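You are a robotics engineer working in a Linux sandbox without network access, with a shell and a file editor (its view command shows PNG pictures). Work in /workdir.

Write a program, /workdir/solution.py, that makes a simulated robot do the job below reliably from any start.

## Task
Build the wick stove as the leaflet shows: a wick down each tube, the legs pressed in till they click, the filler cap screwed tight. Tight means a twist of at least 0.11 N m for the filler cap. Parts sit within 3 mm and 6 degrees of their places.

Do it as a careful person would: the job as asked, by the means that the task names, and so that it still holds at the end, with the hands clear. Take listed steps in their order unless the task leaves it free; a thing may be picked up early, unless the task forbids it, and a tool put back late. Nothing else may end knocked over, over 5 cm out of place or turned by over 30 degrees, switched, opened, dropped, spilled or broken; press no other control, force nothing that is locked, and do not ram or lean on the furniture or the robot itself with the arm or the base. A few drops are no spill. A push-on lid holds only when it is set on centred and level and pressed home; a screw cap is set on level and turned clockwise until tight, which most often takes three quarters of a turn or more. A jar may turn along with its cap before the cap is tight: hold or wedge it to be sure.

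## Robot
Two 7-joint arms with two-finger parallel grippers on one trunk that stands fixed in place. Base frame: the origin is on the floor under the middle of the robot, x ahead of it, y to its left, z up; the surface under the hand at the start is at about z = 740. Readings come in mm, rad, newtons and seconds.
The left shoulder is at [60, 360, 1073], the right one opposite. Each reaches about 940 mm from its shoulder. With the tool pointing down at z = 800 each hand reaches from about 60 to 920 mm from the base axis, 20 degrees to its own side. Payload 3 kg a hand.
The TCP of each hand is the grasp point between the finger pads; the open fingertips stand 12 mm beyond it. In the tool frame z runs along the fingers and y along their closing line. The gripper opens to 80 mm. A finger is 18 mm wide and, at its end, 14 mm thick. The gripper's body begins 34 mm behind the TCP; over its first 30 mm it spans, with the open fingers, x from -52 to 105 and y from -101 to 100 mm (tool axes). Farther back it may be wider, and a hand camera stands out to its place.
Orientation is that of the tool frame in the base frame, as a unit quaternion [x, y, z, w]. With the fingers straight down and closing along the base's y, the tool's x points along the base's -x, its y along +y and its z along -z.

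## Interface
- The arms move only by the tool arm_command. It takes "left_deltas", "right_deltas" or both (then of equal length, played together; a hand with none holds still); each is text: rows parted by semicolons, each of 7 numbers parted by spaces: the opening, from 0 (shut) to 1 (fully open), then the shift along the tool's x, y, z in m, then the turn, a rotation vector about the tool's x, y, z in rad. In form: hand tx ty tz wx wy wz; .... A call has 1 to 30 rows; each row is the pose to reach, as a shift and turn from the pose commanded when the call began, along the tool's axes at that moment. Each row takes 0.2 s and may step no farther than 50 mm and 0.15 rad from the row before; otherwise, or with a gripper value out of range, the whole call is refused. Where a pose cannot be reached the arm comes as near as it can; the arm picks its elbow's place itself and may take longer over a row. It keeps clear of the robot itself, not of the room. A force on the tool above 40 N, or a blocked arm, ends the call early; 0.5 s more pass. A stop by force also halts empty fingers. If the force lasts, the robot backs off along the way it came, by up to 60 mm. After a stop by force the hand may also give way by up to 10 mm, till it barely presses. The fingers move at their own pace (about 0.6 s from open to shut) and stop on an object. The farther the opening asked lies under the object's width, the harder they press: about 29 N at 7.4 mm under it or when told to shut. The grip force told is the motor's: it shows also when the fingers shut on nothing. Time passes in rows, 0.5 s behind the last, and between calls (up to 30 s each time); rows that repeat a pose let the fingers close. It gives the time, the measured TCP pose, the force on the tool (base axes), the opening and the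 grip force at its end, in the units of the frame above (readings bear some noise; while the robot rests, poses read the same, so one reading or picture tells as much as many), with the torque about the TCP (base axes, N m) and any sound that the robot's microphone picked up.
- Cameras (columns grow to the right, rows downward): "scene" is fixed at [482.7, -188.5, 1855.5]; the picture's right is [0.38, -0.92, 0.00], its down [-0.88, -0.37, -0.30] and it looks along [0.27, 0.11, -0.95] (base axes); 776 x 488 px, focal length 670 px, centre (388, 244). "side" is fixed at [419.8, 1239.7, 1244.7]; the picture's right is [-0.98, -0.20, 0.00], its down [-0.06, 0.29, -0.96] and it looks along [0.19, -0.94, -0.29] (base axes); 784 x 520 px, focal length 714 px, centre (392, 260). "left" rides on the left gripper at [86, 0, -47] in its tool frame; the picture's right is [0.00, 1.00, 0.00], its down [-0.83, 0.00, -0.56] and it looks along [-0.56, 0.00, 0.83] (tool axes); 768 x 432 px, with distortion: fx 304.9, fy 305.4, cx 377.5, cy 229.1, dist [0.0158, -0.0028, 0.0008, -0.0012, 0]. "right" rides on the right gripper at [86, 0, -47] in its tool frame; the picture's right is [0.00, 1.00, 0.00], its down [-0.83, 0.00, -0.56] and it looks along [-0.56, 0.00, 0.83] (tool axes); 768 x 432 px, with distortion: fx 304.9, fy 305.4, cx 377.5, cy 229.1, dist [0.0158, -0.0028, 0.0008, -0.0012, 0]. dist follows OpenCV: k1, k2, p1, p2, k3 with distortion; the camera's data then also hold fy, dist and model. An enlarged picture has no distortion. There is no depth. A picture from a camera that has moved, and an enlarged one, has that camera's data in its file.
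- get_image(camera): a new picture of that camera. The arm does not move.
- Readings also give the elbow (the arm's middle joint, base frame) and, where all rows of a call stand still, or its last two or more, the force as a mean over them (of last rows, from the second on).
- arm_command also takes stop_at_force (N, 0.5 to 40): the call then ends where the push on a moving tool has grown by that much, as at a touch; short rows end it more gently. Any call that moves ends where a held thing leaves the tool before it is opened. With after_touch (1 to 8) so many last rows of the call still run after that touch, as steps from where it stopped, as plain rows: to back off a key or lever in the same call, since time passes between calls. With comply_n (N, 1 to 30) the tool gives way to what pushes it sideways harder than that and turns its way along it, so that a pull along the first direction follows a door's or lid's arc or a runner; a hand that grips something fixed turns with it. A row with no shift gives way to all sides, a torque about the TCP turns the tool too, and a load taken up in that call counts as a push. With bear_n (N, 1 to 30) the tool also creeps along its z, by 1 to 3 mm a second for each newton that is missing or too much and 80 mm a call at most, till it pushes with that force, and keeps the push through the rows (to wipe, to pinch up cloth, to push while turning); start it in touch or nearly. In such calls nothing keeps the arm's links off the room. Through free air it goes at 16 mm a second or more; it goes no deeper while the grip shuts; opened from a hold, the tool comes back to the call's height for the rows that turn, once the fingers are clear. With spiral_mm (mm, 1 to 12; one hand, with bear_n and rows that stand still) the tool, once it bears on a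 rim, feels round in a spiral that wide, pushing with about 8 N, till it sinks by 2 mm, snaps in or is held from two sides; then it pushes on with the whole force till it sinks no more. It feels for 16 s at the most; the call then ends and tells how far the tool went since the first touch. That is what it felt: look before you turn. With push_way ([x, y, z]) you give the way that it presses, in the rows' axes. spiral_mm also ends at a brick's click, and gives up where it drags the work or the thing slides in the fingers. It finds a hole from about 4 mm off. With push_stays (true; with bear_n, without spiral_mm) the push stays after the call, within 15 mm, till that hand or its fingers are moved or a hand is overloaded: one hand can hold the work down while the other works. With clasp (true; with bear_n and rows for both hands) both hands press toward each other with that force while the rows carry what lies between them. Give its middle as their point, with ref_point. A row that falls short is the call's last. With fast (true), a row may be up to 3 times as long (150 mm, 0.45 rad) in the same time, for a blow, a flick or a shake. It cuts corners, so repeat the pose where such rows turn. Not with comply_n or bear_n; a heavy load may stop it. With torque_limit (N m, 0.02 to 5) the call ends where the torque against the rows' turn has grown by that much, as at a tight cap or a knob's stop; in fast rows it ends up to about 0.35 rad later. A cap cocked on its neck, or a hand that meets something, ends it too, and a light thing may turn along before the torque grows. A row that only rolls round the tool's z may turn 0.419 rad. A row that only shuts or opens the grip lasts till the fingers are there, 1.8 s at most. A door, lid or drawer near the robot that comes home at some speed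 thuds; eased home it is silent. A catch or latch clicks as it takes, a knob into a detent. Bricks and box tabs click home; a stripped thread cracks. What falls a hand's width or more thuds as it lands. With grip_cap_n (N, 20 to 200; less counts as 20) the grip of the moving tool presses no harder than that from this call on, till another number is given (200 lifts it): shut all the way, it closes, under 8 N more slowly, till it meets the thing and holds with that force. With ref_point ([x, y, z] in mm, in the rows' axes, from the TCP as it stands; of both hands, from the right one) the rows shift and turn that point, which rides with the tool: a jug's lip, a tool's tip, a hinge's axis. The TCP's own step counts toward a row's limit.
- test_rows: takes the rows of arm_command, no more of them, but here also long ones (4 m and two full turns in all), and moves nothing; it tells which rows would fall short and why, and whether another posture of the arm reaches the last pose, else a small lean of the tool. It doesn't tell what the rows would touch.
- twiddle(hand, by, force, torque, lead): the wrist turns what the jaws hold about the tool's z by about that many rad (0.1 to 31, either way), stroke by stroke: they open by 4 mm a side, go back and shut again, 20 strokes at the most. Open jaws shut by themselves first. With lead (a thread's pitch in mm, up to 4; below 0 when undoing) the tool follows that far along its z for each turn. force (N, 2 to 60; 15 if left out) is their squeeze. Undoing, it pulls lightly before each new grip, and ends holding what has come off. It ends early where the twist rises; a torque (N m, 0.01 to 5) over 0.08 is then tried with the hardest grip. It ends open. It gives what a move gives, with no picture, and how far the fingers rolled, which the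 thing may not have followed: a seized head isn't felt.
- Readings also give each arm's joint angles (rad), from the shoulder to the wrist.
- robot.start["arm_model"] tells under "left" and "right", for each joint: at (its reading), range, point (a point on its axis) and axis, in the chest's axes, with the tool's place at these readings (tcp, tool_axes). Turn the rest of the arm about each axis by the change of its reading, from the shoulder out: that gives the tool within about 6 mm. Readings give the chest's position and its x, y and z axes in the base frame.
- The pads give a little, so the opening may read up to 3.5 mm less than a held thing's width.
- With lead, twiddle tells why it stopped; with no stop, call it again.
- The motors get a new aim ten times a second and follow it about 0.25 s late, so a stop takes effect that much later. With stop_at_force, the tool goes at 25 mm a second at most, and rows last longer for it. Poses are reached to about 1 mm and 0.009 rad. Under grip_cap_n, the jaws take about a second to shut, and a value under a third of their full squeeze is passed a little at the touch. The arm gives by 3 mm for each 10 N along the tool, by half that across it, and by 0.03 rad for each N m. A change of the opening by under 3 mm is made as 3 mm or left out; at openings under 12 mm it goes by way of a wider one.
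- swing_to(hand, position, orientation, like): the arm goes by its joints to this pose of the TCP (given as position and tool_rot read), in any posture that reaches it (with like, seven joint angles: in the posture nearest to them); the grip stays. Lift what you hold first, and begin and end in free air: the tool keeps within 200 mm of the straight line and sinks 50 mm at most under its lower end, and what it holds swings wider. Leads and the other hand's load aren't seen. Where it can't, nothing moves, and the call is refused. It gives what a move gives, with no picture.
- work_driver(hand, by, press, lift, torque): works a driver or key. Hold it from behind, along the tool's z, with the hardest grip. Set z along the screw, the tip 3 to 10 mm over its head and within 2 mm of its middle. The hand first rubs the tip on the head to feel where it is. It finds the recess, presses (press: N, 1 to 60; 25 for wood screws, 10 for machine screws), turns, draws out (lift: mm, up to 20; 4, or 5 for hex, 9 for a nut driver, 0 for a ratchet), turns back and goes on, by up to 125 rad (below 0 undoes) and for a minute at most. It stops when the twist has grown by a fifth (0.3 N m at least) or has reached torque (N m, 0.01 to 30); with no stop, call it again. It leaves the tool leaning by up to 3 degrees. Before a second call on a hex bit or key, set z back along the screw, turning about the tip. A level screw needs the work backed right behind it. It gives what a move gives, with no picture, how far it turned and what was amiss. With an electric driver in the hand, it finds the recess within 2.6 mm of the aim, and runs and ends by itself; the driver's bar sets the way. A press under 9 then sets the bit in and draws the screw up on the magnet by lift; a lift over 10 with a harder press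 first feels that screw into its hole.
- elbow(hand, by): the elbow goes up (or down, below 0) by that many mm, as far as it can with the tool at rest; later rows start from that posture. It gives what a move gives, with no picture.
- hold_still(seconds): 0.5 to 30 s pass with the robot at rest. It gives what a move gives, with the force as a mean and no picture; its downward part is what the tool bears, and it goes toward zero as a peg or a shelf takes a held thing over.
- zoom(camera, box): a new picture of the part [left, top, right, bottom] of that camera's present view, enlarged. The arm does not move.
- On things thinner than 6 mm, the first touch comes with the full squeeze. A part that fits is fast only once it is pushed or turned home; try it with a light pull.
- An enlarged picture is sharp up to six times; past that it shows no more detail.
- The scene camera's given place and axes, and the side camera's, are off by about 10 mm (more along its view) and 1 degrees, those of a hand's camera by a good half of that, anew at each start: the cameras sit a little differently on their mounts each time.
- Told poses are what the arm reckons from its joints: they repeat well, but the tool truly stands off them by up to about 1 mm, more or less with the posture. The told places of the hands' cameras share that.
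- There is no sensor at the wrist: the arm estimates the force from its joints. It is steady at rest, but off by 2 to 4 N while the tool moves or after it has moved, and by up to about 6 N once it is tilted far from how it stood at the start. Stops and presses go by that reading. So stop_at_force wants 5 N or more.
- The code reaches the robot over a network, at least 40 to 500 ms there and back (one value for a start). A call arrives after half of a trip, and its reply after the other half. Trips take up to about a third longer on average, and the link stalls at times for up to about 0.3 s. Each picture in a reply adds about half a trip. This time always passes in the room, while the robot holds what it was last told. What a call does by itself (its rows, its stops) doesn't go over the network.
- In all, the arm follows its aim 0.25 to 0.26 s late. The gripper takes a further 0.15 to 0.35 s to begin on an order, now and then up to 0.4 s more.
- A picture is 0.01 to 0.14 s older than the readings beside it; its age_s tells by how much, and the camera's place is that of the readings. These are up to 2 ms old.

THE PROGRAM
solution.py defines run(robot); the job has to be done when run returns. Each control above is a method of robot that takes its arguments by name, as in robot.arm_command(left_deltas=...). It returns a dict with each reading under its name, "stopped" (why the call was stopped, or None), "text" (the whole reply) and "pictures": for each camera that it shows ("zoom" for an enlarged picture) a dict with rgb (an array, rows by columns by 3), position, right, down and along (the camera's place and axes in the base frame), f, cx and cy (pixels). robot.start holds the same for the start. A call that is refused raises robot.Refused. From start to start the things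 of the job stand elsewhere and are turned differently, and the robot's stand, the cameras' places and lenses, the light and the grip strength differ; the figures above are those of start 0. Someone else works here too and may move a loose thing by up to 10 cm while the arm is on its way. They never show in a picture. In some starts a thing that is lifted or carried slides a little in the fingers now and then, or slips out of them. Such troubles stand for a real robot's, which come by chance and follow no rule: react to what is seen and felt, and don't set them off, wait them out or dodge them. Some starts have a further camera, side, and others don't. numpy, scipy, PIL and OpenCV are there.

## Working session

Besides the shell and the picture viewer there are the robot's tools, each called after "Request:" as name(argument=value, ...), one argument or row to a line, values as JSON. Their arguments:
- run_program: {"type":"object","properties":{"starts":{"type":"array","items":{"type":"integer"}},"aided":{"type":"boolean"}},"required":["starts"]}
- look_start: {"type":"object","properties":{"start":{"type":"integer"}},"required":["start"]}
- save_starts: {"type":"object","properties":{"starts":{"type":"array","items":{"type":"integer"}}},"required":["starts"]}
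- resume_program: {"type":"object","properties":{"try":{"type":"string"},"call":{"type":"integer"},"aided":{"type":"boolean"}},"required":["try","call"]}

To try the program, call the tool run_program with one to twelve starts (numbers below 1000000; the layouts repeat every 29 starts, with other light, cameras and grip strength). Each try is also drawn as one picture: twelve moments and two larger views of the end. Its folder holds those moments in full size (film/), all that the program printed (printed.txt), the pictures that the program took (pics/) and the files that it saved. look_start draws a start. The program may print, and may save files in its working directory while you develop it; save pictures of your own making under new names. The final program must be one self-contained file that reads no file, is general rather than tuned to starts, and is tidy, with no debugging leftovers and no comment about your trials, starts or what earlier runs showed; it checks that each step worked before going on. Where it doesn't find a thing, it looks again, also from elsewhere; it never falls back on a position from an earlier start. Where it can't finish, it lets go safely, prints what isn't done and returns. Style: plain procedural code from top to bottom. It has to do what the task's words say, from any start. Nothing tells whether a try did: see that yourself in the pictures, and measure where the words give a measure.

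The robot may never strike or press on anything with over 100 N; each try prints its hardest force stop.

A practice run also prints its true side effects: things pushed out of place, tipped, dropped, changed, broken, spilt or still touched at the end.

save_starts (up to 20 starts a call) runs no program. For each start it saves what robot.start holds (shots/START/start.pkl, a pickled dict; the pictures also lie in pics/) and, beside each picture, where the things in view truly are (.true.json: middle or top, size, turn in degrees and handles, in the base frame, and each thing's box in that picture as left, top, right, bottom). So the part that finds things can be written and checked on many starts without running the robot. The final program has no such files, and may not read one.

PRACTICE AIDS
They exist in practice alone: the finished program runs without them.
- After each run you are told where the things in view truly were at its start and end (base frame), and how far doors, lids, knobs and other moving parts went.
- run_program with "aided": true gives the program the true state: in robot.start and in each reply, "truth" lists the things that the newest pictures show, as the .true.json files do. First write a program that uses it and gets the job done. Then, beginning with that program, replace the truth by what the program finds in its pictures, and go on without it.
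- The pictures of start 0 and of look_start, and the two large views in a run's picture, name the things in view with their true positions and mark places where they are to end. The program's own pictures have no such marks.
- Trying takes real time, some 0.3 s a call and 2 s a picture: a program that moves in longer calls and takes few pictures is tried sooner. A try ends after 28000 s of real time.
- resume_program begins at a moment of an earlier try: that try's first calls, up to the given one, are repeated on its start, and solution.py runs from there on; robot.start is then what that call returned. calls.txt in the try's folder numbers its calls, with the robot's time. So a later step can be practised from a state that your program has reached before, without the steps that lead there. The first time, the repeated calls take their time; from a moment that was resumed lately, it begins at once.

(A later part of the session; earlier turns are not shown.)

```bash
cd /workdir && cat src/a_geom.py src/b_model.py && cat tools/ed.py && cat src/z_dev.py
```

```text
"""Builds the wick stove in the leaflet's order: filler cap, wicks, small sleeve, large sleeve, legs, pan ring.

Things are found and measured by fitting edge models to pictures from the hand cameras.
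Lengths are in mm. Poses are 4 x 4 matrices; many functions also take stacks of them.
"""
from contextlib import suppress

import cv2
import numpy as np
from scipy.ndimage import minimum_filter
from scipy.optimize import least_squares
from scipy.spatial.distance import cdist
from scipy.spatial.transform import Rotation

# ---------------------------------------------------------------- geometry

TABLE = 740.0
UP = np.array([0.0, 0.0, 1.0])


def frame(position=(0, 0, 0), turn=(0, 0, 0)):
    position, turn = np.broadcast_arrays(position, turn)
    pose = np.tile(np.eye(4), (*turn.shape[:-1], 1, 1))
    pose[..., :3, :3] = Rotation.from_rotvec(np.array(turn, float)).as_matrix()
    pose[..., :3, 3] = position
    return pose


def upright(x=0, y=0, z=0, yaw=0):
    return frame((x, y, z), np.multiply.outer(yaw, UP))


def sloped(degrees):
    return frame(turn=np.multiply.outer(np.radians(degrees), (0, 1, 0)))


def inverse(pose):
    return np.linalg.inv(pose)


def apply(pose, points):
    return np.asarray(points) @ pose[..., :3, :3].swapaxes(-1, -2) + pose[..., None, :3, 3]


def raised(pose, height):
    return frame(np.multiply.outer(height, UP)) @ pose


def length(vectors):
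    return np.linalg.norm(vectors, axis=-1)


def unit(vectors):
    return vectors / (length(vectors)[..., None] + 1e-9)


def yaw_of(pose):
    return np.arctan2(pose[..., 1, 0], pose[..., 0, 0])


def turn_of(pose):
    return Rotation.from_matrix(pose[..., :3, :3]).as_rotvec()


def apart(first, second):
    return length(first[..., :3, 3] - second[..., :3, 3])


def angle_between(first, second):
    return length(turn_of(inverse(first) @ second))


def polar(radius, degrees):
    return radius * np.cos(np.radians(degrees)), radius * np.sin(np.radians(degrees))


def combined(firsts, seconds):
    """Every pose of the first stack, followed by every pose of the second."""
    return (np.reshape(firsts, (-1, 1, 4, 4)) @ seconds).reshape(-1, 4, 4)


def thinned(rows, count):
    return rows[np.unique(np.linspace(0, len(rows) - 1, count).astype(int))]


def grid(xs, ys, zs):
    return np.stack(np.meshgrid(xs, ys, zs), -1).reshape(-1, 3)


def poses_around(pose, span, step, yaws=(0,), lifts=(0,)):
    steps = np.arange(-(span // step), span // step + 1) * step
    shifts = grid(steps, steps, lifts)[:, None]
    poses = np.tile(np.float32(upright(yaw=yaws) @ pose), (len(shifts), 1, 1, 1))
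    poses[..., :3, 3] = pose[:3, 3] + shifts
    return poses.reshape(-1, 4, 4)


# ---------------------------------------------------------------- shapes
# An edge is a row: point, tangent, and how far the outline stands off the point as seen by a camera.
# A solid is a tube along z: x, y, inner radius, outer radius, bottom, top.

def circle(x, y, z, radius):
    a = np.linspace(0, 2 * np.pi, int(8 * np.sqrt(radius)), endpoint=False)
    return np.c_[x + radius * np.cos(a), y + radius * np.sin(a), z + 0 * a, -np.sin(a), np.cos(a), 0 * a, 0 * a]


def line(start, end, aside=0.0):
    way = np.subtract(end, start)
    count = int(2 * np.sqrt(length(way)))
    along = (np.arange(count) + 0.5) / count
    return np.c_[start + along[:, None] * way, np.tile([*unit(way), aside], (count, 1))]


def flanks(x, y, radius, bottom, top):
    return np.vstack([line((x, y, bottom), (x, y, top), side * radius) for side in (1, -1)])


def rectangle(x, y, z):
    corners = [(x, y, z), (-x, y, z), (-x, -y, z), (x, -y, z)]
    return np.vstack([line(corners[i - 1], corners[i]) for i in range(4)])


def bevel(x, y, z, radius, lower_radius, depth):
    return np.vstack([circle(x, y, z, radius), circle(x, y, z - depth, lower_radius)])


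def shape(height, edges, solids, repeats=0):
    """repeats is how often the shape looks the same in a full turn, or 0 if it is round."""
    return dict(height=height, edges=np.vstack(edges), solids=solids, repeats=repeats)


TUBES = [polar(41, 30 + 60 * i) for i in range(6)]
SOCKETS = [polar(95, 60 + 120 * i) for i in range(3)]
WICK_HOLES = [(x, y) for x in (-40, 0, 40) for y in (-20, 20)]
LEG_HOLES = [(x, 0) for x in (-45, 0, 45)]
NECK = circle(97, 0, 85.3, 8.4)
SHAPES = {
    'tank': shape(
        104,
        [bevel(0, 0, 103.1, 62.5, 59.9, 0), circle(0, 0, 104, 21), bevel(0, 0, 50, 113, 119.7, 8.3),
         NECK, flanks(97, 0, 10.3, 52, 74)]
        + [bevel(x, y, 95.4, 6.5, 4.4, 2.3) for x, y in TUBES]
        + [bevel(x, y, 70.1, 7.8, 5.7, 2) for x, y in SOCKETS] + [circle(x, y, 70.1, 10.5) for x, y in SOCKETS],
        [(0, 0, 0, 119.7, 0, 41.7), (0, 0, 0, 113, 0, 50), (0, 0, 0, 62.5, 50, 93), (0, 0, 59, 62.5, 92, 103),
         (0, 0, 0, 23.5, 92, 101), (97, 0, 0, 10.3, 50, 85)] + [(x, y, 0, 10.5, 50, 68) for x, y in SOCKETS], 1),
    'ring': shape(
        31,
        [bevel(0, 0, 13, r, r, 3.8) for r in (84.2, 105.8)] + [bevel(x, y, 13.7, 3.6, 13.5, 13.5) for x, y in SOCKETS]
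        + [line((*polar(43, a), z), (*polar(end, a), z), side)
           for a in (0, 120, 240) for side in (-2.4, 2.4) for z, end in ((15.1, 82), (29.7, 102))],
        [(0, 0, 84.2, 105.8, 9.2, 13)] + [(x, y, 0, 13.5, 0, 13.7) for x, y in SOCKETS]
        + [(*polar(r, a), 0, 2.4, 15, 29.7) for a in (0, 120, 240) for r in range(42, 104, 4)], 3),
    'large sleeve': shape(
        70.4, [bevel(0, 0, z, 56.9, 53.7, 0) for z in (0, 70.4)] + [flanks(0, 0, 56.9, 0, 70)],
        [(0, 0, 53.7, 56.9, 0, 70.4)]),
    'leg block': shape(
        30, [rectangle(70, 28, 30)] + [circle(x, y, 30, 6.3) for x, y in LEG_HOLES],
        [(x, y, 6.3, 28, 0, 30) for x, y in LEG_HOLES], 2),
    'wick block': shape(
        26, [rectangle(62, 40, 26)] + [circle(x, y, 26, 5) for x, y in WICK_HOLES],
        [(x, y, 5, 20, 0, 26) for x, y in WICK_HOLES], 2),
    'small sleeve': shape(
        72, [bevel(0, 0, 69, 28, 28, 69), circle(0, 0, 0, 25), flanks(0, 0, 28, 0, 69)], [(0, 0, 0, 28, 0, 69)]),
    'cap': shape(
        22, [bevel(0, 0, 0, 16, 13.2, 0), circle(0, 0, 1.5, 11.6), bevel(0, 0, 22, 14, 15.9, 3),
             flanks(0, 0, 16.2, 1, 18)],
        [(0, 0, 0, 15.9, 1.5, 19), (0, 0, 13.2, 15.9, 0, 2), (0, 0, 0, 14, 18, 22)]),
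    'wick': shape(
        63, [bevel(0, 0, 63, 3.1, 3.1, 63), flanks(0, 0, 4, 2, 46), flanks(0, 0, 4, 46, 61)],
        [(0, 0, 0, 4, 2, 61), (0, 0, 0, 3.1, 0, 63)]),
    'leg': shape(
        131, [bevel(0, 0, 117.5, 5.5, 5.5, 115.5), flanks(0, 0, 5.5, 2, 117), flanks(0, 0, 3, 118, 127)],
        [(0, 0, 0, 5.5, 2, 117.5), (0, 0, 0, 3, 0, 130)]),
}
# Spots on a thing, and the bounds of their brightness (against the picture), redness and yellowness (against grey).
COLOURS = {
    'tank': (circle(0, 0, 50, 108), (0, -9, -9), (9, -0.3, 9)),
    'ring': (circle(0, 0, 13, 95), (0, -9, -9), (0.8, 0.24, 9)),
    'large sleeve': (circle(0, 0, 70.4, 55.3), (0.6, -0.23, -9), (9, 0.24, 9)),
    'small sleeve': (circle(0, 0, 70, 20), (0.6, -0.23, -9), (9, 0.18, 9)),
    'cap': (circle(0, 0, 21, 14), (0.4, 0.2, 0.26), (9, 9, 9)),
    'wick': (line((0, 0, 2), (0, 0, 61)), (0.7, -0.23, -9), (9, 0.23, 9)),
    'leg': (line((0, 0, 2), (0, 0, 117)), (0, -9, -9), (0.7, 9, 9)),
}
def sub(f, a, b):
    f = '/workdir/src/' + f if '/' not in f else f
    s = open(f).read(); assert s.count(a) == 1, (f, a, s.count(a)); open(f, 'w').write(s.replace(a, b))
def swap(f, name, new):
    """replace a top-level function"""
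    import re
    f = '/workdir/src/' + f if '/' not in f else f; s = open(f).read()
    m = re.search(r'^def %s\(.*?(?=\n\n\n|\n\Z)' % name, s, re.S | re.M); assert m, name
    open(f, 'w').write(s[:m.start()] + new.strip('\n') + s[m.end():])


# ---------------- development harness (not part of the final program) ----------------
import pickle as _pk, copy as _cp, traceback as _tb, time as _tm, builtins as _bi
_L = dict(views=[], truth=None, log=open('trace.txt', 'w'), n=0, tag='', hook=None)
_TN = {'tank': 'stove tank', 'ring': 'pan ring', 'large sleeve': 'large burner sleeve', 'small sleeve': 'small burner sleeve',
       'cap': 'filler cap', 'leg block': 'leg block', 'wick block': 'wick block', 'wick': 'cotton wick', 'leg': 'stove leg'}
def _t(*a): _bi.print('%3d %6.1f' % (_L['n'], readings.get('t', 0)), *a, file=_L['log'], flush=True)
def print(*a): _t('PRINT', *a); _bi.print('#%d' % _L['n'], *[str(x)[:700] for x in a])
def _r(x, n=1): return np.round(np.array(x, float), n).tolist()
def _state(): return dict(things=_cp.deepcopy(things), mounts=dict(mounts), casts=dict(casts), openings=dict(openings), heard=set(heard),
                          readings={k: v for k, v in readings.items() if k not in ('pictures', 'truth')})
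class _Robot:
    def __init__(s, r): s._r = r; s.start = r.start; s.Refused = r.Refused
    def __getattr__(s, name):
        def f(**k):
            r = getattr(s._r, name)(**k); _L['n'] += 1
            if r.get('pictures'): _L['truth'] = r.get('truth')
            else:
                h = k.get('hand') or ('left' if 'left_deltas' in k else 'right')
                if h + '_position' in r:
                    st = [x.name for x in _tb.extract_stack()[:-1] if x.name not in ('command', 'send_rows', 'f', 'run', '_run', 'fit_part', '<module>', '_run_code', '_run_module_as_main')][-3:]
                    _t('/'.join(st), h[0], r[h + '_position'], 'F', r[h + '_ft_force'], 'Mz', r[h + '_moment'][2], 'w', r[h + '_width'], 'g', r[h + '_grasp_force'],
                       'q', _r(r[h + '_joint angles']), 'STOP ' + r['stopped'] if r['stopped'] else '', *[l for l in r['text'].split('\n') if 'heard' in l])
            return r
        return f
def _true(name):
    c = middle(name); T = [t for t in _L['truth'] or [] if t['name'] == _TN[kind(name)]]
    if not T: return None, None
    t = min(T, key=lambda t: length(t['centre'] - c)); return t, t['centre'] - c
def _err(name):
    if name not in known(): return 'lost'
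    t, e = _true(name)
    return 'at %s tilt %.0f' % (_r(middle(name), 0), np.degrees(np.arccos(where(name)[2, 2].clip(-1, 1)))) + (' true-est %s tilt %s' % (_r(e), t['tilt']) if t else '')
_take = take_view
def take_view(robot, hand, points=None):
    v = _take(robot, hand, points)
    _L['views'].append(dict(n=_L['n'], hand=hand, truth=_L['truth'], tag='', stack=[x.name for x in _tb.extract_stack()[-6:-1]], **_state()))
    return v
def _wrap(fn, i, show=False):
    def f(*a, **k):
        t0 = _tm.process_time(); r = fn(*a, **k)
        if 'search' not in [x.name for x in _tb.extract_stack()]:
            (print if show else _t)('  ' + fn.__name__ + ('NB' if _tb.extract_stack()[-2].name == 'check_neighbours' else ''), a[i], '' if r is None else _r(r, 2), _err(a[i]), '%.0fs' % (_tm.process_time() - t0))
        return r
    return f
settle, search, search_fallen, sits = (_wrap(f, 1) for f in (settle, search, search_fallen, sits))
measure_held, find_fallen = _wrap(measure_held, 2), _wrap(find_fallen, 1)
_plan = plan
def plan(name):
    t0 = _tm.process_time(); r = _plan(name)
    _L.setdefault('plans', []).append(dict(n=_L['n'], name=name, **_state()))
    if not r: return r
    g = r[1]
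    _t('  plan', name, r[0], 'tilt %.0f' % np.degrees(np.arctan2(g[0, 2], -g[2, 2])), '' if r[2] is None else 'HANDOVER', r[3], _r(np.unique(r[4][:, 2, 2].round(1))), '%.1fs' % (_tm.process_time() - t0))
    return r
_recover = recover
def recover(robot, name):
    if 'truth' in robot.start:
        robot.get_image(camera='scene')
        _t(' truly', [(t['centre'], t['tilt']) for t in _L['truth'] or [] if t['name'] == _TN[kind(name)] and (t['tilt'] > 3 or kind(name) not in BLOCKS)])
    _recover(robot, name)
_run = run
def run(robot):
    t0 = _tm.process_time()
    try: _run(_Robot(robot))
    except Exception: print(_tb.format_exc()[-700:])
    _pk.dump(_L.get('plans'), open('plans.pkl', 'wb')); _pk.dump(_L['views'], open('views.pkl', 'wb')); print('cpu %.0f s, %d views' % (_tm.process_time() - t0, len(_L['views'])))
```

```bash
cd /workdir && cat src/e_sight.py src/f_look.py
```

```text
# ---------------------------------------------------------------- fitting shapes to pictures

CAMERA = np.array([[0, -0.827, -0.562, 86], [1, 0, 0, 0], [0, -0.562, 0.827, -47], [0, 0, 0, 1]])
# How freely a fit may shift a thing along x, y and z, and turn it about them.
ON_TABLE = (10, 10, 0, 0, 0, 0.1)
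ANY_WAY = (20, 20, 20, 0.1, 0.1, 0.1)
IN_HAND = (1.5, 1, 1.5, 0.01, 0.02, 0.02)
IN_SEAT = (1, 1, 3, 0.02, 0.02, 0.02)


def take_view(robot, hand, points=None):
    """A picture from a hand's camera, enlarged to these points if there are any."""
    lens = robot.start['pictures'][hand]
    size = np.array(lens['rgb'].shape[1::-1])
    low, high = 0 * size, size
    if points is not None:
        points = apply(inverse(where(hand) @ CAMERA @ mounts.get(hand, np.eye(4))), points)
        pixels = points[:, :2] / points[:, 2:].clip(20) * lens['f'] + (lens['cx'], lens['cy'])
        low, high = (pixels.min(0) - 25).clip(0, size - 80), (pixels.max(0) + 25).clip(80, size)
    return make_view(hand, robot.zoom(camera=hand, box=[int(value) for value in (*low, *high)])['pictures']['zoom'])


def make_view(hand, picture):
    axes = np.c_[picture['right'], picture['down'], picture['along']]
    red, green, blue = cv2.split(np.float32(picture['rgb']) + 20)
    half = readings[hand + '_width'] / 2
    fingers = [(x, side * (half + y), 0, radius, bottom, top) for side in (1, -1) for x, y, radius, bottom, top
               in ((-6, 4.5, 4, -9, 13), (6, 4.5, 4, -9, 13), (0, 11, 10.5, -9, 13), (0, 15, 14, -40, -9))]
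    return dict(hand=hand, tool=where(hand), fingers=fingers,
                camera=frame(picture['position'], turn_of(axes)) @ mounts.get(hand, np.eye(4)),
                f=picture['f'], centre=np.float32([picture['cx'], picture['cy']]),
                tones=cv2.merge([(red + green + blue) / 3, 1.5 * (red - green), 1.2 * (green - blue)]))


def project(view, edges, poses):
    """The edges' pixels, their normals in the picture, and their points in the camera's axes."""
    seen_from, edges = np.float32(inverse(view['camera']) @ poses), np.float32(edges)
    points, tangents = apply(seen_from, edges[:, :3]), edges[:, 3:6] @ seen_from[..., :3, :3].swapaxes(-1, -2)
    normals = unit(np.cross(points, tangents))
    points += normals * edges[:, 6:]
    return points[..., :2] / points[..., 2:].clip(1) * view['f'] + view['centre'], unit(normals[..., :2]), points


def framed(view, pixels):
    return ((pixels > 3) & (pixels < np.array(view['tones'].shape[1::-1]) - 4)).all(-1)


def sample(image, pixels):
    return cv2.remap(image, np.float32(pixels), None, cv2.INTER_LINEAR, borderMode=cv2.BORDER_REPLICATE)


def behind(view, points, pose, solids):
    """Which of these points, given in the camera's axes, the solids hide."""
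    camera = inverse(pose) @ view['camera']
    eye, rays = camera[:3, 3], points @ camera[:3, :3].T
    hidden = np.zeros(len(points), bool)
    for x, y, inner, outer, bottom, top in solids:
        offset = eye[:2] - (x, y)
        span = np.sort(((bottom + 0.2, top - 0.2) - eye[2:]) / (rays[:, 2:] + 1e-9)).clip(0, 1)
        closest = (-rays[:, :2] @ offset / (length(rays[:, :2]) ** 2 + 1e-9)).clip(*span.T)
        radii = length(offset + np.c_[span, closest][..., None] * rays[:, None, :2])
        hidden |= (span[:, 0] < span[:, 1]) & (radii.min(1) < outer - 0.3) & (radii.max(1) > inner + 0.3)
    return hidden


def in_sight(view, edges, pose):
    """Those of the edges that neither the fingers nor any known thing hides."""
    pixels, _, points = project(view, edges, pose)
    shown = framed(view, pixels) & ~behind(view, points, view['tool'], view['fingers'])
    for name in known():
        shown &= ~behind(view, points, where(name), SHAPES[kind(name)]['solids'])
    return edges[shown]


def edges_of(name, whole=False):
    """The edges of a thing in its own axes; with whole, also those of the parts that sit in it."""
    rows = []
    for member in family(name) if whole else [name]:
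        pose, edges = inverse(where(name)) @ where(member), SHAPES[kind(member)]['edges']
        rows.append(np.c_[apply(pose, edges[:, :3]), edges[:, 3:6] @ pose[:3, :3].T, edges[:, 6]])
    return np.vstack(rows)


def edge_offsets(view, pixels, normals, reach):
    """How far along each normal the picture has a like edge, and whether it has one within reach."""
    blur = max(0.8, reach / 8)
    tones = cv2.GaussianBlur(view['tones'], (0, 0), blur)
    offsets = np.linspace(-reach, reach, 33)
    spots = pixels[:, None] + normals[:, None] * offsets[:, None]
    light = sample(tones, spots)[..., 0].mean(1, keepdims=True)
    across, along = [length(sample(tones, spots + step) - sample(tones, spots - step)) / light
                     for step in (0.7 * blur * normals[:, None], 0.7 * blur * normals[:, None, ::-1] * (1, -1))]
    before, here, after = across[:, :-2], across[:, 1:-1], across[:, 2:]
    peaks = (here >= before) & (here > after) & (here > np.maximum(0.03, 1.7 * along[:, 1:-1]))
    exact = offsets[1:-1] + peaks * reach / 32 * (before - after) / np.minimum(before - 2 * here + after, -1e-6)
    best = np.arange(len(pixels)), np.argmax(peaks * np.sqrt(here) * np.exp(-(exact / reach) ** 2), 1)
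    return exact[best], peaks[best]


def misfit(view, edges, pose, pivot, reach):
    """Per edge: how a shift and turn about the pivot moves it, how far off it is, if it is seen, and a pixel's size."""
    pixels, normals, points = project(view, edges, pose)
    grain = points[:, 2] / view['f']
    offsets, found = edge_offsets(view, pixels, normals, max(2, reach / grain.mean()))
    camera = inverse(pivot) @ view['camera']
    pulls = np.c_[normals, -(normals * points[:, :2]).sum(1) / points[:, 2]] @ camera[:3, :3].T
    return np.c_[pulls, np.cross(apply(camera, points), pulls)], offsets * grain, found, grain


def fit(views, name, freedom, reaches=(2.5, 1.5, 1, 0.8), pivot=None, whole=False):
    """Move a thing's noted pose onto its edges in the pictures. Give the share of them that match, and their count."""
    pivot = frame(middle(name)) if pivot is None else pivot
    sights = [(view, in_sight(view, edges_of(name, whole), where(name))) for view in views]
    sights = [(view, edges) for view, edges in sights if len(edges) >= 12]
    if not sights:
        return 0, 0
    stiffness, total = (np.array(freedom) + 1e-6) ** -2.0, np.zeros(6)
    for reach in reaches:
        misfits = [misfit(view, edges, where(name), pivot, reach) for view, edges in sights]
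        slopes, offsets, found, grain = map(np.concatenate, zip(*misfits))
        step, noise = np.zeros(6), np.maximum(0.7 * grain, reach / 3)
        for _ in range(5):
            weighted = slopes.T * found / (noise ** 2 + (offsets - slopes @ step) ** 2) / 4
            step = np.linalg.solve(weighted @ slopes + np.diag(stiffness), weighted @ offsets - stiffness * total)
        total += step
        note(name, pivot @ frame(step[:3], step[3:]) @ inverse(pivot) @ where(name))
    return np.mean(found & (abs(offsets - slopes @ step) < np.maximum(grain, 0.5))), len(found)


def fronting(view, edges, poses):
    """Which edges of a round part are on its near side or its near end, in each of these poses."""
    rays = apply(inverse(poses), [view['camera'][:3, 3]]) - edges[:, :3]
    return (rays[..., 2] * (edges[:, 2] - edges[:, 2].mean()) > 0) | ((rays * edges[:, :3])[..., :2].sum(-1) >= 0)


def agreement(view, edges, poses, tolerance, front_only=False):
    """For each of many poses, how well the picture's edges run along the shape's."""
    depth = np.median(project(view, edges, thinned(poses, 50))[2][..., 2])
    blur = max(0.8, 0.4 * tolerance * view['f'] / max(depth, 80))
    tones = cv2.GaussianBlur(view['tones'], (0, 0), blur)
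    gx, gy = cv2.Sobel(tones, -1, 1, 0, scale=blur / 8), cv2.Sobel(tones, -1, 0, 1, scale=blur / 8)
    xx, yy, xy = (gx * gx).sum(2), (gy * gy).sum(2), (gx * gy).sum(2)
    ways = cv2.merge([xx - yy, 2 * xy]) / (xx + yy + (0.025 * tones[..., 0]) ** 2)[..., None]
    ways = cv2.GaussianBlur(ways, (0, 0), blur)
    ways[[0, -1]] = ways[:, [0, -1]] = 0
    scores = []
    for batch in np.array_split(poses, 1 + len(poses) // 2000):
        pixels, normals, _ = project(view, edges, batch)
        (nx, ny), (cosine, sine) = normals.T, sample(ways, pixels).T
        weights = fronting(view, edges, batch).T + 0.01 if front_only else None
        scores.append(np.average(cosine * (nx * nx - ny * ny) + sine * 2 * nx * ny, 0, weights))
    return np.concatenate(scores)


def pooled(scores):
    """A mean of the views' scores that favours the best, since a thing may be hidden in some."""
    return np.average(np.sort(scores, 0), 0, 1 + np.arange(len(scores)))


def best_poses(views, edges, poses, tolerance, count, front_only=False):
    """The poses that agree best with the views, the best first."""
    if not len(poses):
        return poses
    scores = pooled([agreement(view, edges, poses, tolerance, front_only) for view in views])
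    return poses[np.argsort(-scores)[:count]]


def evidence(views, name, poses, tolerance):
    """For poses close to the noted one: how much the edges in sight speak for each, or else against it."""
    total = np.zeros(len(poses))
    for view in views:
        edges = in_sight(view, edges_of(name), where(name))
        if len(edges):
            total += len(edges) * (agreement(view, edges, poses, tolerance) - 0.3)
    return total


def colours(view):
    light, red, yellow = cv2.split(cv2.GaussianBlur(view['tones'], (0, 0), 1))
    return cv2.merge([light / np.median(light), red / light, yellow / light])


def colour_mask(view, name):
    """Where the picture has the colour of this thing."""
    return np.float32(cv2.inRange(colours(view) - casts.get(view['hand'], 0), *COLOURS[kind(name)][1:]) > 0)


def colour_fits(view, name):
    if kind(name) not in COLOURS:
        return True
    pixels = project(view, in_sight(view, COLOURS[kind(name)][0], where(name)), where(name))[0]
    return len(pixels) > 0 and sample(colour_mask(view, name), pixels[None]).mean() > 0.45


# ---------------------------------------------------------------- finding things in pictures

def settle(view, name, span, turn):
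    """Fit a thing that is within span and turn of its noted pose. Parts on the tank count only where they hide it."""
    calibrated, centre = view['hand'] in mounts, centre_of(name)
    edges = in_sight(view, edges_of(name, True), where(name))
    if len(edges) < 20:
        return 0, 0
    yaws, lifts = np.arange(-turn, turn + 0.01, 0.05), [0] if calibrated else range(-24, 25, 6)
    poses = poses_around(where(name) @ centre, span, 3, yaws, lifts) @ inverse(centre)
    note(name, best_poses([view], edges, best_poses([view], thinned(edges, 60), poses, 3, 1000), 3, 1)[0])
    if not calibrated:
        fit([view], name, ANY_WAY, (5, 4, 3))
    whole = name != 'tank' or len(in_sight(view, edges_of(name), where(name))) < 50
    return fit([view], name, ON_TABLE if calibrated else ANY_WAY, whole=whole)


def find_neck(view):
    """Of the three ways in which the tank fits the picture, take the one that puts its neck, bare or capped, right."""
    poses = where('tank') @ upright(yaw=np.radians([0, 120, 240]))
    scores = np.max([agreement(view, mark, poses, 1) for mark in (NECK, bevel(97, 0, 94, 14, 15.9, 3))], 0)
    note('tank', poses[scores.argmax()])
    return scores.max() > 0.4


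def search(view, name):
    """Look all over the picture for a thing that stands upright on the table, and note where it is."""
    repeats, heights, before = SHAPES[kind(name)]['repeats'], height_map(name), things[name]
    note(name, upright(*view['camera'][:2, 3], TABLE, yaw_of(before[1])), 'room')
    edges = edges_of(name, True)
    edges = edges[(edges[:, 2] > 12) & (concentric(edges) | (repeats == 2))]
    poses = poses_around(where(name), 600, 5, np.arange(-1.55, 1.6, 0.1) if repeats == 2 else [0])
    tops = project(view, np.array([[0, 0, edges[:, 2].max(), 1, 0, 0, 0]]), poses)[0][:, 0]
    poses = poses[framed(view, tops) & (clearance(heights, poses[:, None, :3, 3]) > -1)]
    poses = best_poses([view], thinned(edges, 300), best_poses([view], thinned(edges, 30), poses, 5, 8000), 5, 8000)
    best, best_support = before, 0.62
    for pose in distinct(name, poses, 4, 15):
        note(name, pose)
        support, count = settle(view, name, 6, 0.1 if repeats in (0, 2) else np.pi / 3)
        support *= min(1, count / min(200, 0.4 * len(edges_of(name)))) * colour_fits(view, name)
        if support > best_support and (name != 'tank' or find_neck(view)):
            best, best_support = things[name], support
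    things[name] = best
    return best is not before


def distinct(name, poses, count, spacing=10):
    """The first few poses of a thing that differ in where its middle is or how its axis lies."""
    chosen, middles, axes, left = [], middle(name, poses), poses[:, :3, 2], np.ones(len(poses), bool)
    while left.any() and len(chosen) < count:
        chosen.append(left.argmax())
        left &= length(middles - middles[chosen[-1]]) + 30 * length(np.cross(axes, axes[chosen[-1]])) > spacing
    return poses[chosen]


def concentric(edges):
    """Which edges look the same however their thing is turned about its axis."""
    return abs((edges[:, :2] * edges[:, 3:5]).sum(1)) < 1


def resting_poses(name, spot, span=160, step=4):
    """The poses near a spot in which a fallen part could have come to rest, on the table or on other things."""
    slopes, ways = np.arange(0, 181, 7.5), np.radians(np.arange(0, 360, 7.5))
    attitudes, points = combined(upright(yaw=ways), sloped(slopes)), skin(name)
    size, rim = 2 * span // step, 120 // step
    xs, ys = (spot[axis] - span + step * np.arange(-rim, size + rim) for axis in (0, 1))
    ground = -clearance(minimum_filter(height_map(name), 3 if name == 'ring' else 7), grid(xs, ys, 0)[:, None])
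    windows = np.lib.stride_tricks.sliding_window_view(np.float32(ground).reshape(len(ys), len(xs)), (size, size))
    levels = []
    for attitude in attitudes:
        x, y, z = np.float32(apply(attitude, points)).T
        under = windows[np.int32(np.round(y / step)) + rim, np.int32(np.round(x / step)) + rim]
        levels.append((under - z[:, None, None]).max(0))
    levels = np.reshape(levels, (len(ways), len(slopes), -1))
    stable = levels < minimum_filter(levels, (1, 3, 1)) + 0.3
    stable[16 if SHAPES[kind(name)]['repeats'] else 1:, [0, -1]] = False
    way, slope, cell = np.nonzero(stable)
    poses = np.float32(attitudes)[way * len(slopes) + slope]
    poses[:, :3, 3] = grid(xs[rim:-rim], ys[rim:-rim], 0)[cell] + np.outer(levels[stable], UP)
    return poses @ np.float32(inverse(centre_of(name)))


def likely_poses(views, name, poses):
    """Sift these poses of a part by colour, then by edges, down to a handful."""
    spots, edges, centre = thinned(COLOURS[kind(name)][0], 6), edges_of(name), centre_of(name)
    masks, shares = [colour_mask(view, name) for view in views], []
    for batch in np.array_split(poses, 1 + len(poses) // 20000):
        shares += [pooled([sample(mask, project(view, spots, batch)[0]).mean(1) for view, mask in zip(views, masks)])]
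    edges, tolerance = edges[concentric(edges)], 1.7 + length(skin(name)).max() / 30
    poses = best_poses(views, thinned(edges, 40), poses[np.concatenate(shares) > 0.35], tolerance, 6000, True)
    poses = distinct(name, best_poses(views, edges, poses, tolerance, 6000, True), 40)
    nudges = np.random.default_rng(0).normal(size=(2, 400, 3))
    nudges = centre @ frame(2 * nudges[0], nudges[1] * (0.07, 0.07, 0)) @ inverse(centre)
    poses = combined(poses, combined(nudges, ends(name)))
    return distinct(name, best_poses(views, edges, poses, 0.6 * tolerance, len(poses), True), 10)


def plausible(name):
    """Whether a part is noted above the table, and not where another of its kind is known to be."""
    poses = np.array([where(other) for other in known() if kind(other) == kind(name)])
    return outline(name)[:, 2].min() > TABLE - 8 and len(distinct(name, poses, len(poses), 25)) == len(poses)


def search_fallen(views, name, poses):
    """Of these poses, note the one in which the part best fits the views, and tell whether there is one."""
    lengthwise = raised(np.eye(4), np.linspace(-0.2, 0.2, 41) * SHAPES[kind(name)]['height'])
    variants = combined(lengthwise, upright(yaw=np.radians(range(0, 120 if name == 'ring' else 1, 2))))
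    best, most = things[name], 0
    for pose in likely_poses(views, name, poses):
        note(name, pose, 'room')
        fit(views, name, ANY_WAY, (4, 3, 2))
        for way_up in where(name) @ ends(name):
            note(name, way_up)
            note(name, way_up @ variants[evidence(views, name, way_up @ variants, 1.5).argmax()])
            support, count = fit(views, name, ANY_WAY)
            weight = evidence(views, name, where(name)[None], 0.7)[0] * (1 if abs(gap_under(name)) < 2 else 0.6)
            if support > 0.55 and count >= 30 and weight > most and plausible(name):
                best, most = things[name], weight
    things[name] = best
    return most > 0


# ---------------------------------------------------------------- looking

LOOKOUTS = [('left', 620, 230), ('right', 620, -230), ('left', 780, 300), ('right', 760, -300),
            ('left', 560, 420), ('left', 560, 60), ('right', 560, -380), ('right', 730, -60)]


def find(robot, names, hands=tuple(SIDES)):
    """Go from lookout to lookout until these things are seen standing on the table."""
    for hand, x, y in LOOKOUTS:
        if hand in hands and set(names) - set(known()):
            make_way(robot, hand)
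            travel(robot, hand, facing(hand, (x, y, TABLE + 350), 36), None if held_by(hand) else 80)
            view = take_view(robot, hand)
            for name in names:
                if name not in known():
                    search(view, name)


def look(robot, hand, name):
    """Measure a thing on the table anew. Give the view if it still is where it was noted; else look for it."""
    before = where(name)
    view = take_view(robot, hand, outline(name))
    span = 30 if hand not in mounts else 0 if kind(name) in BLOCKS else 9
    littered = name == 'tank' and set(held_by('nowhere')) & set(ORDER)
    if settle(view, name, span, 0.1)[0] >= (0.43 if littered else 0.55):
        return view if length(middle(name) - middle(name, before)) < 4 or hand not in mounts else None
    note(name, before, 'nowhere')
    if before[2, 2] > 0.99 and before[2, 3] < TABLE + 2 and not search(take_view(robot, hand), name):
        find(robot, [name], list(mounts) or [hand])
    if name not in known():
        raise Trouble(f'the {name} is not where it was')
    return None


def check_neighbours(robot, hand, name):
    """Make sure that the things around one, as far as they are in sight, have not been moved."""
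    view = take_view(robot, hand)
    for other in held_by('room'):
        if other != name and length(middle(other) - middle(name)) < 280:
            before = things[other]
            support, count = settle(view, other, 3, 0)
            things[other] = before
            if support < 0.3 and count >= 30:
                lose(other)
                raise Trouble(f'the {other} is not where it was')


def calibrate(robot, hand):
    """View the tank from three sides, to learn how the hand's camera sits on its mount and tints the grey burner."""
    sightings, plate = [], upright(z=100)
    make_way(robot, hand)
    for tilt, swivel, back, height in ((30, 0, 35, 200), (0, 90, 0, 205), (0, 180, 0, 205)):
        spot = where('tank')[:3, 3] + UP * height
        spot[:2] -= unit(spot[:2] - shoulder(hand)[:2]) * back
        travel(robot, hand, within_reach(hand, facing(hand, spot, tilt, swivel)), 80)
        view = look(robot, hand, 'tank')
        if not view:
            raise Trouble('the tank has moved')
        sightings.append((view['camera'], inverse(view['camera']) @ where('tank') @ plate))
    guess = [0, 0, 0, 0, 0, 0, *where('tank')[:2, 3], yaw_of(where('tank'))]
    result = least_squares(mismatch, guess, x_scale='jac', args=(sightings, plate))
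    if abs(result.fun).max() > 1.5:
        raise Trouble(f'the views of the tank from the {hand} camera do not agree')
    greys = sample(colours(view), project(view, circle(0, 0, 104, 15), where('tank'))[0][None])[0]
    mounts[hand], casts[hand] = frame(result.x[:3], result.x[3:6]), np.median(greys, 0) * (0, 1, 1)
    note('tank', upright(*result.x[6:8], TABLE, result.x[8]))


def mismatch(values, sightings, plate):
    back = inverse(upright(*values[6:8], TABLE, values[8]) @ plate)
    errors = [back @ camera @ frame(values[:3], values[3:6]) @ seen for camera, seen in sightings]
    return np.ravel([(*error[:3, 3], *turn_of(error) * 200) for error in errors])


def measure_held(robot, hand, name):
    """Measure how a part sits in the fingers, where it may slide and swing. Tell whether it sits about as noted."""
    tool, before = where(hand), where(name)
    view = take_view(robot, hand, np.vstack([outline(name), outline(name) - 15 * UP]))
    edges, results = in_sight(view, edges_of(name), before), []
    if len(edges) < 12:
        return True
    sinks = np.arange(-33, 5, 1.5)
    shifts = frame(apply(upright(yaw=yaw_of(tool)), grid(np.arange(-9, 10, 1.5), 0, sinks)))
    swung = combined(shifts, tool @ sloped(np.arange(-36, 37, 2)) @ things[name][1])
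    for poses, doubt in ((before[None], 0), (raised(before, sinks), 0.06), (swung, 0.12)):
        note(name, best_poses([view], thinned(edges, 80), poses, 1.2, 1)[0])
        support, _ = fit([view], name, IN_HAND, (2.5, 1.5, 1, 0.7), tool)
        slid = where(name) @ inverse(before) @ tool
        doubt += 0.6 * angle_between(tool, slid) + 0.03 * length((slid - tool)[:2, 3])
        results.append((support + agreement(view, edges, where(name)[None], 0.7)[0] - doubt, support, where(name)))
    _, support, pose = max(results, key=lambda result: result[0])
    note(name, pose if support > 0.5 else before)
    if support < 0.3:
        raise Trouble(f'the {name} is not seen in the fingers')
    return apart(before, where(name)) < 5 and angle_between(before, where(name)) < 0.08


def lookouts_at(hand, spot):
    """Tool poses that show a spot from four sides, keeping off the leaflet and the walls."""
    ahead, poses = upright(*spot[:2], TABLE + 240, bearing(hand, spot)), []
    for x, y, tilt in ((-120, -90, 36), (-120, 90, 36), (20, 90, 10), (20, -90, 10)):
        position = apply(ahead, [(x, y, 0)])[0].clip((500, -410, 0), (820, 430, 2000))
        poses.append(within_reach(hand, aloft(hand, facing(hand, position, tilt)), 10))
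    return poses


def views_of(robot, spot, span):
    hand, views = nearer_hand(spot), []
    make_way(robot, hand)
    for pose in lookouts_at(hand, spot):
        travel(robot, hand, pose, 80)
        views.append(take_view(robot, hand, spot + grid((-span, span), (-span, span), (-20, 20))))
    return views


def find_fallen(robot, name, holes):
    """Look for a part that may lie any way up or stand in one of these holes, first where it was last."""
    last = np.r_[middle(name)[:2], TABLE]
    spots = grid((660, 900), range(-450, 600, 260), TABLE)
    for spot in [last, *spots[np.argsort(length(spots - last))]]:
        if search_fallen(views_of(robot, spot, 200), name, np.vstack([resting_poses(name, spot), holes])):
            spot, guess = middle(name), where(name)
            views = views_of(robot, spot, length(skin(name)).max())
            if search_fallen(views, name, np.vstack([resting_poses(name, spot, 12, 2), [guess]])):
                x, y, z = where(name)[:3, 2]
                if not SHAPES[kind(name)]['repeats']:
                    note(name, upright(*where(name)[:3, 3], np.arctan2(y, x)) @ sloped(np.degrees(np.arccos(z))))
                if abs(gap_under(name)) < 2:
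                    note(name, raised(where(name), -gap_under(name)))
                return
            note(name, frame(last), 'nowhere')
    raise Trouble(f'the {name} is nowhere to be seen')


def sits(robot, name, seats):
    """Tell whether a part is seen in one of these seats on the tank, from where a hand is or else from other sides."""
    spot = middle(name, where('tank') @ seats[0])
    hand = min(SIDES, key=lambda side: length(where(side)[:3, 3] - spot))
    for attempt in range(5):
        things[name] = 'tank', seats[0]
        if attempt or length(where(hand)[:2, 3] - spot[:2]) > 80 or not easy(hand, where(hand)):
            make_way(robot, hand)
            travel(robot, hand, lookouts_at(hand, middle('tank'))[attempt - 2], 80)
        view = look(robot, hand, 'tank')
        for seat in seats if view else []:
            things[name] = 'tank', seat
            support, count = fit([view], name, IN_SEAT)
            if support > 0.66 and count >= 20 and off_place(name, 'tank', seat) < 2.7:
                return True
    lose(name)
    return False


def off_place(name, holder, place):
    """How far a part is from a place on a holder; 2 degrees of lean count as 1 mm."""
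    pose = where(holder) @ place
    lean = length(pose[:3, 2] - where(name)[:3, 2])
    turn = angle_between(pose, where(name)) if SHAPES[kind(name)]['repeats'] else lean
    return max(length(middle(name, pose) - middle(name)), np.degrees(turn) / 2)
```

```bash
cd /workdir && cat tools/tr.sh; ls; ls -d runs/* tries/* 2>/dev/null | tail -20
```

```text
# usage: tr.sh run from to
awk -v a=$2 -v b=$3 '$1>=a && $1<=b' runs/$1/trace.txt | sed -e 's/stopped in row [0-9]* ([a-z]* hand): //; s/; the commanded pose now lies on the row.s line, as far along as the tool got//; s/; the commanded pose is now the measured one//; s/the force on the tool changed by as much as was asked/force/; s/q \[[^]]*\]//; s/<module>\///; s/fit_part\///; s/\.[0-9]\([],]\)/\1/g; s/bring_tank_near/btn/; s/Mz [-0-9.]* //; s/, /,/g; s/  */ /g' | cut -c1-${4:-170}
__pycache__
build.sh
dev
final.py
pics
runs
shots
solution.py
src
src_v1
src_v2
src_v3
start0
tmp
tools
runs/034_start51
runs/035_start19
runs/035_start33
runs/035_start38
runs/035_start44
runs/035_start45
runs/035_start46
runs/035_start47
runs/035_start50
runs/036_start31
runs/036_start33
runs/036_start35
runs/036_start36
runs/036_start39
runs/036_start41
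runs/036_start42
runs/036_start50
runs/037_start31
runs/037_start33
runs/037_start39
```

```bash
cd /workdir && cat runs/037_start33/printed.txt | cut -c1-200 | head -30; grep -n "did not get there" runs/037_start33/trace.txt | head -3
```

```text
#34 the fingers did not get hold of the tank
#70 TOPPLED cap
#74 the right arm did not get there: out of its reach
#76 the right arm did not get there: out of its reach
#78 the right arm did not get there: out of its reach
#80 the right arm did not get there: out of its reach
#82 the right arm did not get there: out of its reach
#84 the right arm did not get there: out of its reach
#86 the right arm did not get there: out of its reach
#88 the right arm did not get there: out of its reach
#90 the right arm did not get there: out of its reach
#92 the right arm did not get there: out of its reach
#93 the right arm did not get there: out of its reach
#93 Not done: cap, wick 1, wick 2, wick 3, wick 4, wick 5, wick 6, small sleeve, large sleeve, leg 1, leg 2, leg 3, ring
#93 cpu 19 s, 21 views
86: 74  164.8 PRINT the right arm did not get there: out of its reach
89: 76  166.4 PRINT the right arm did not get there: out of its reach
92: 78  168.1 PRINT the right arm did not get there: out of its reach
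```

```bash
cd /workdir && awk '$1>=62 && $1<=80' runs/037_start33/trace.txt | cut -c1-230; cat dev/lay.py
```

```text
 62  142.1 set_in/travel/move r [592.6, -122.2, 931.7] F [-0.8, -4.7, -0.1] Mz 0.09 w 30.8 g 29.5 q [0.5, 0.3, -0.2, 2.3, -1.3, -0.1, -1.9] 
 63  144.9 set_in/travel/move r [593.2, -122.4, 812.6] F [-1.1, -4.5, 0.6] Mz 0.15 w 30.8 g 28.7 q [0.1, 0.6, 0.2, 2.0, -2.4, 0.1, -0.9] 
 64  146.9   measure_held cap 1.0 at [601.0, -120.0, 802.0] tilt 36 true-est [-1.7, 0.0, -0.3] tilt 35 0s
 65  146.9 rise/set_in/move r [593.5, -122.8, 785.8] F [0.6, -4.1, 0.2] Mz 0.22 w 30.8 g 28.6 q [0.0, 0.6, 0.3, 2.0, -2.4, 0.1, -0.9] 
 66  149.4 rise/set_in/feel r [592.8, -122.7, 768.6] F [-0.7, -4.3, 0.8] Mz 0.15 w 30.8 g 28.8 q [0.0, 0.7, 0.3, 2.0, -2.5, 0.2, -0.9] STOP stopped in row 7 (right hand): the force on the tool changed by as much as was asked; the 
 67  152.0 pick/rise/move r [591.7, -123.1, 798.8] F [-0.5, -5.4, 0.6] Mz 0.16 w 30.8 g 29.0 q [0.1, 0.6, 0.2, 2.0, -2.4, 0.1, -0.9] 
 68  153.1 pick/rise r [592.3, -121.8, 799.2] F [-0.9, -5.2, 0.2] Mz 0.22 w 30.8 g 28.9 q [-0.7, 1.0, 1.0, 2.3, -2.9, 0.8, -1.0] 
 69  155.5 leave/let_go/set_jaws r [592.6, -122.6, 799.2] F [-1.0, -5.2, 0.6] Mz 0.16 w 45.6 g 0.0 q [-0.7, 1.0, 1.0, 2.3, -2.9, 0.7, -1.0] 
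 70  157.0 rise/rise/move r [591.7, -123.4, 954.0] F [-0.3, -6.9, 0.9] Mz 0.35 w 45.6 g 0.0 q [-0.9, 0.6, 1.3, 2.3, -2.5, 0.5, -1.1] 
 70  159.5 PRINT TOPPLED cap
 71  159.5  truly [([563.0, -132.0, 751.0], 180)]
 72  159.5 views_of/travel/move r [527.1, -250.8, 979.5] F [-0.9, -4.6, 0.1] Mz 0.2 w 79.7 g 0.1 q [-1.4, -0.0, 1.5, 2.3, -2.7, -0.2, -0.5] 
 74  162.3 travel/park/move r [565.2, -319.3, 1023.1] F [-0.2, -3.5, -0.6] Mz 0.0 w 79.7 g 0.2 q [-2.2, -0.2, 2.2, 2.0, -2.8, -0.6, -0.1] 
 74  164.8 PRINT the right arm did not get there: out of its reach
 75  164.8  truly [([563.0, -132.0, 751.0], 180)]
 76  164.8 travel/park/move r [566.3, -320.3, 1024.9] F [-0.3, -3.6, -0.8] Mz 0.11 w 79.7 g 0.1 q [-2.2, -0.2, 2.1, 2.0, -2.9, -0.6, -0.1] 
 76  166.4 PRINT the right arm did not get there: out of its reach
 77  166.4  truly [([563.0, -132.0, 751.0], 180)]
 78  166.4 travel/park/move r [566.3, -321.9, 1026.2] F [-0.6, -3.3, -1.1] Mz 0.0 w 79.7 g 0.1 q [-2.2, -0.2, 2.1, 2.0, -2.9, -0.6, -0.1] 
 78  168.1 PRINT the right arm did not get there: out of its reach
 79  168.1  truly [([563.0, -132.0, 751.0], 180)]
 80  168.1 travel/park/move r [566.7, -323.4, 1027.5] F [-0.2, -2.8, -1.0] Mz 0.06 w 79.7 g 0.0 q [-2.1, -0.2, 2.1, 2.0, -2.9, -0.6, -0.1] 
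 80  169.7 PRINT the right arm did not get there: out of its reach

# ---- development only: topple parts in the open, then force a drag by the top and a mirrored lay-down
_TODO = {n: ['lay', 'drag', 'mirror'] for n in ('cap', 'wick 1', 'small sleeve', 'leg 1')}
_rise, _plan1, _fit_part, _RNG = rise, plan, fit_part, np.random.default_rng(3)
def rise(robot, hand):
    _rise(robot, hand)
    name = (held_by(hand) + [None])[0]
    if _TODO.get(name, [0])[:1] != ['lay'] or _tb.extract_stack()[-2].name != 'pick': return
    _TODO[name].pop(0)
    now = np.degrees(np.arccos(abs(things[name][1][2, 2])))
    for lean in (35, 32, 28):
        places = combined(table_spots(name, [-(lean + now) if name == 'cap' else -lean]), alike(name))
        try:
            place = set_in(robot, hand, name, 'room', places); break
        except Trouble: pass
    if name == 'cap':
        move(robot, hand, raised(where(hand), 30)); 
        command(robot, hand, where(hand) @ sloped(np.linspace(0, 25, 6) * np.sign(where(hand)[2, 0])))
    leave(robot, hand, name, 'room', place)
    raise Trouble('TOPPLED ' + name)
def plan(name):
    step = _TODO.get(name, [0])[:1]
    if abs(where(name)[2, 2]) < 0.5 and step == ['drag']:
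        return None
    if abs(where(name)[2, 2]) < 0.5 and step == ['mirror'] and name != 'cap':
        _TODO[name].pop(0); part = PARTS[kind(name)]; keep = dict(part)
        part['grips'] = [g for g in keep['grips'] if g[0, 2] > 0.8] or [g for g in keep['grips'] if g[0, 2] < -0.95]
        global destinations
        d0 = destinations; last = list(d0(name))[-1:]; destinations = lambda n: last; part['low_grips'] = []
        try: r = _plan1(name)
        finally: destinations = d0; part.update(keep)
        print('mirror', name, bool(r))
        if r: return r
    return _plan1(name)
_make_room, _arange = make_room, np.arange
def make_room(robot, name):
    if _TODO.get(name, [0])[:1] != ['drag']: return _make_room(robot, name)
    _TODO[name].pop(0)
    global ways_out, plan_drag
    w0, p0 = ways_out, plan_drag
    a = unit(where(name)[:3, 2] * (1, 1, 0)) * 30; pts = apply(where(name) @ centre_of(name), skin(name))
    ways_out = lambda n: [s for s in (a, -a) if clearance(height_map(n), pts + s) > -2]
    def pd(n, s):
        np.arange = lambda *a, **k: _arange(0) if len(a) == 3 and a[2] == 4 and _tb.extract_stack()[-2].name == 'plan_drag' else _arange(*a, **k)
        try: return p0(n, s)
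        finally: np.arange = _arange
    plan_drag = pd; before = middle(name)
    try: drag(robot, name)
    finally: ways_out, plan_drag = w0, p0
    robot.get_image(camera='scene'); take_view(robot, min(SIDES, key=lambda h: length(where(h)[:3, 3] - before)))
    print('dragged', name, _r(before, 0), 'true-est', _true(name)[1])
    lose(name)
def fit_part(robot, name):
    return name in WICKS[1:] + LEGS[1:] + ['ring', 'large sleeve'] or _fit_part(robot, name)
```

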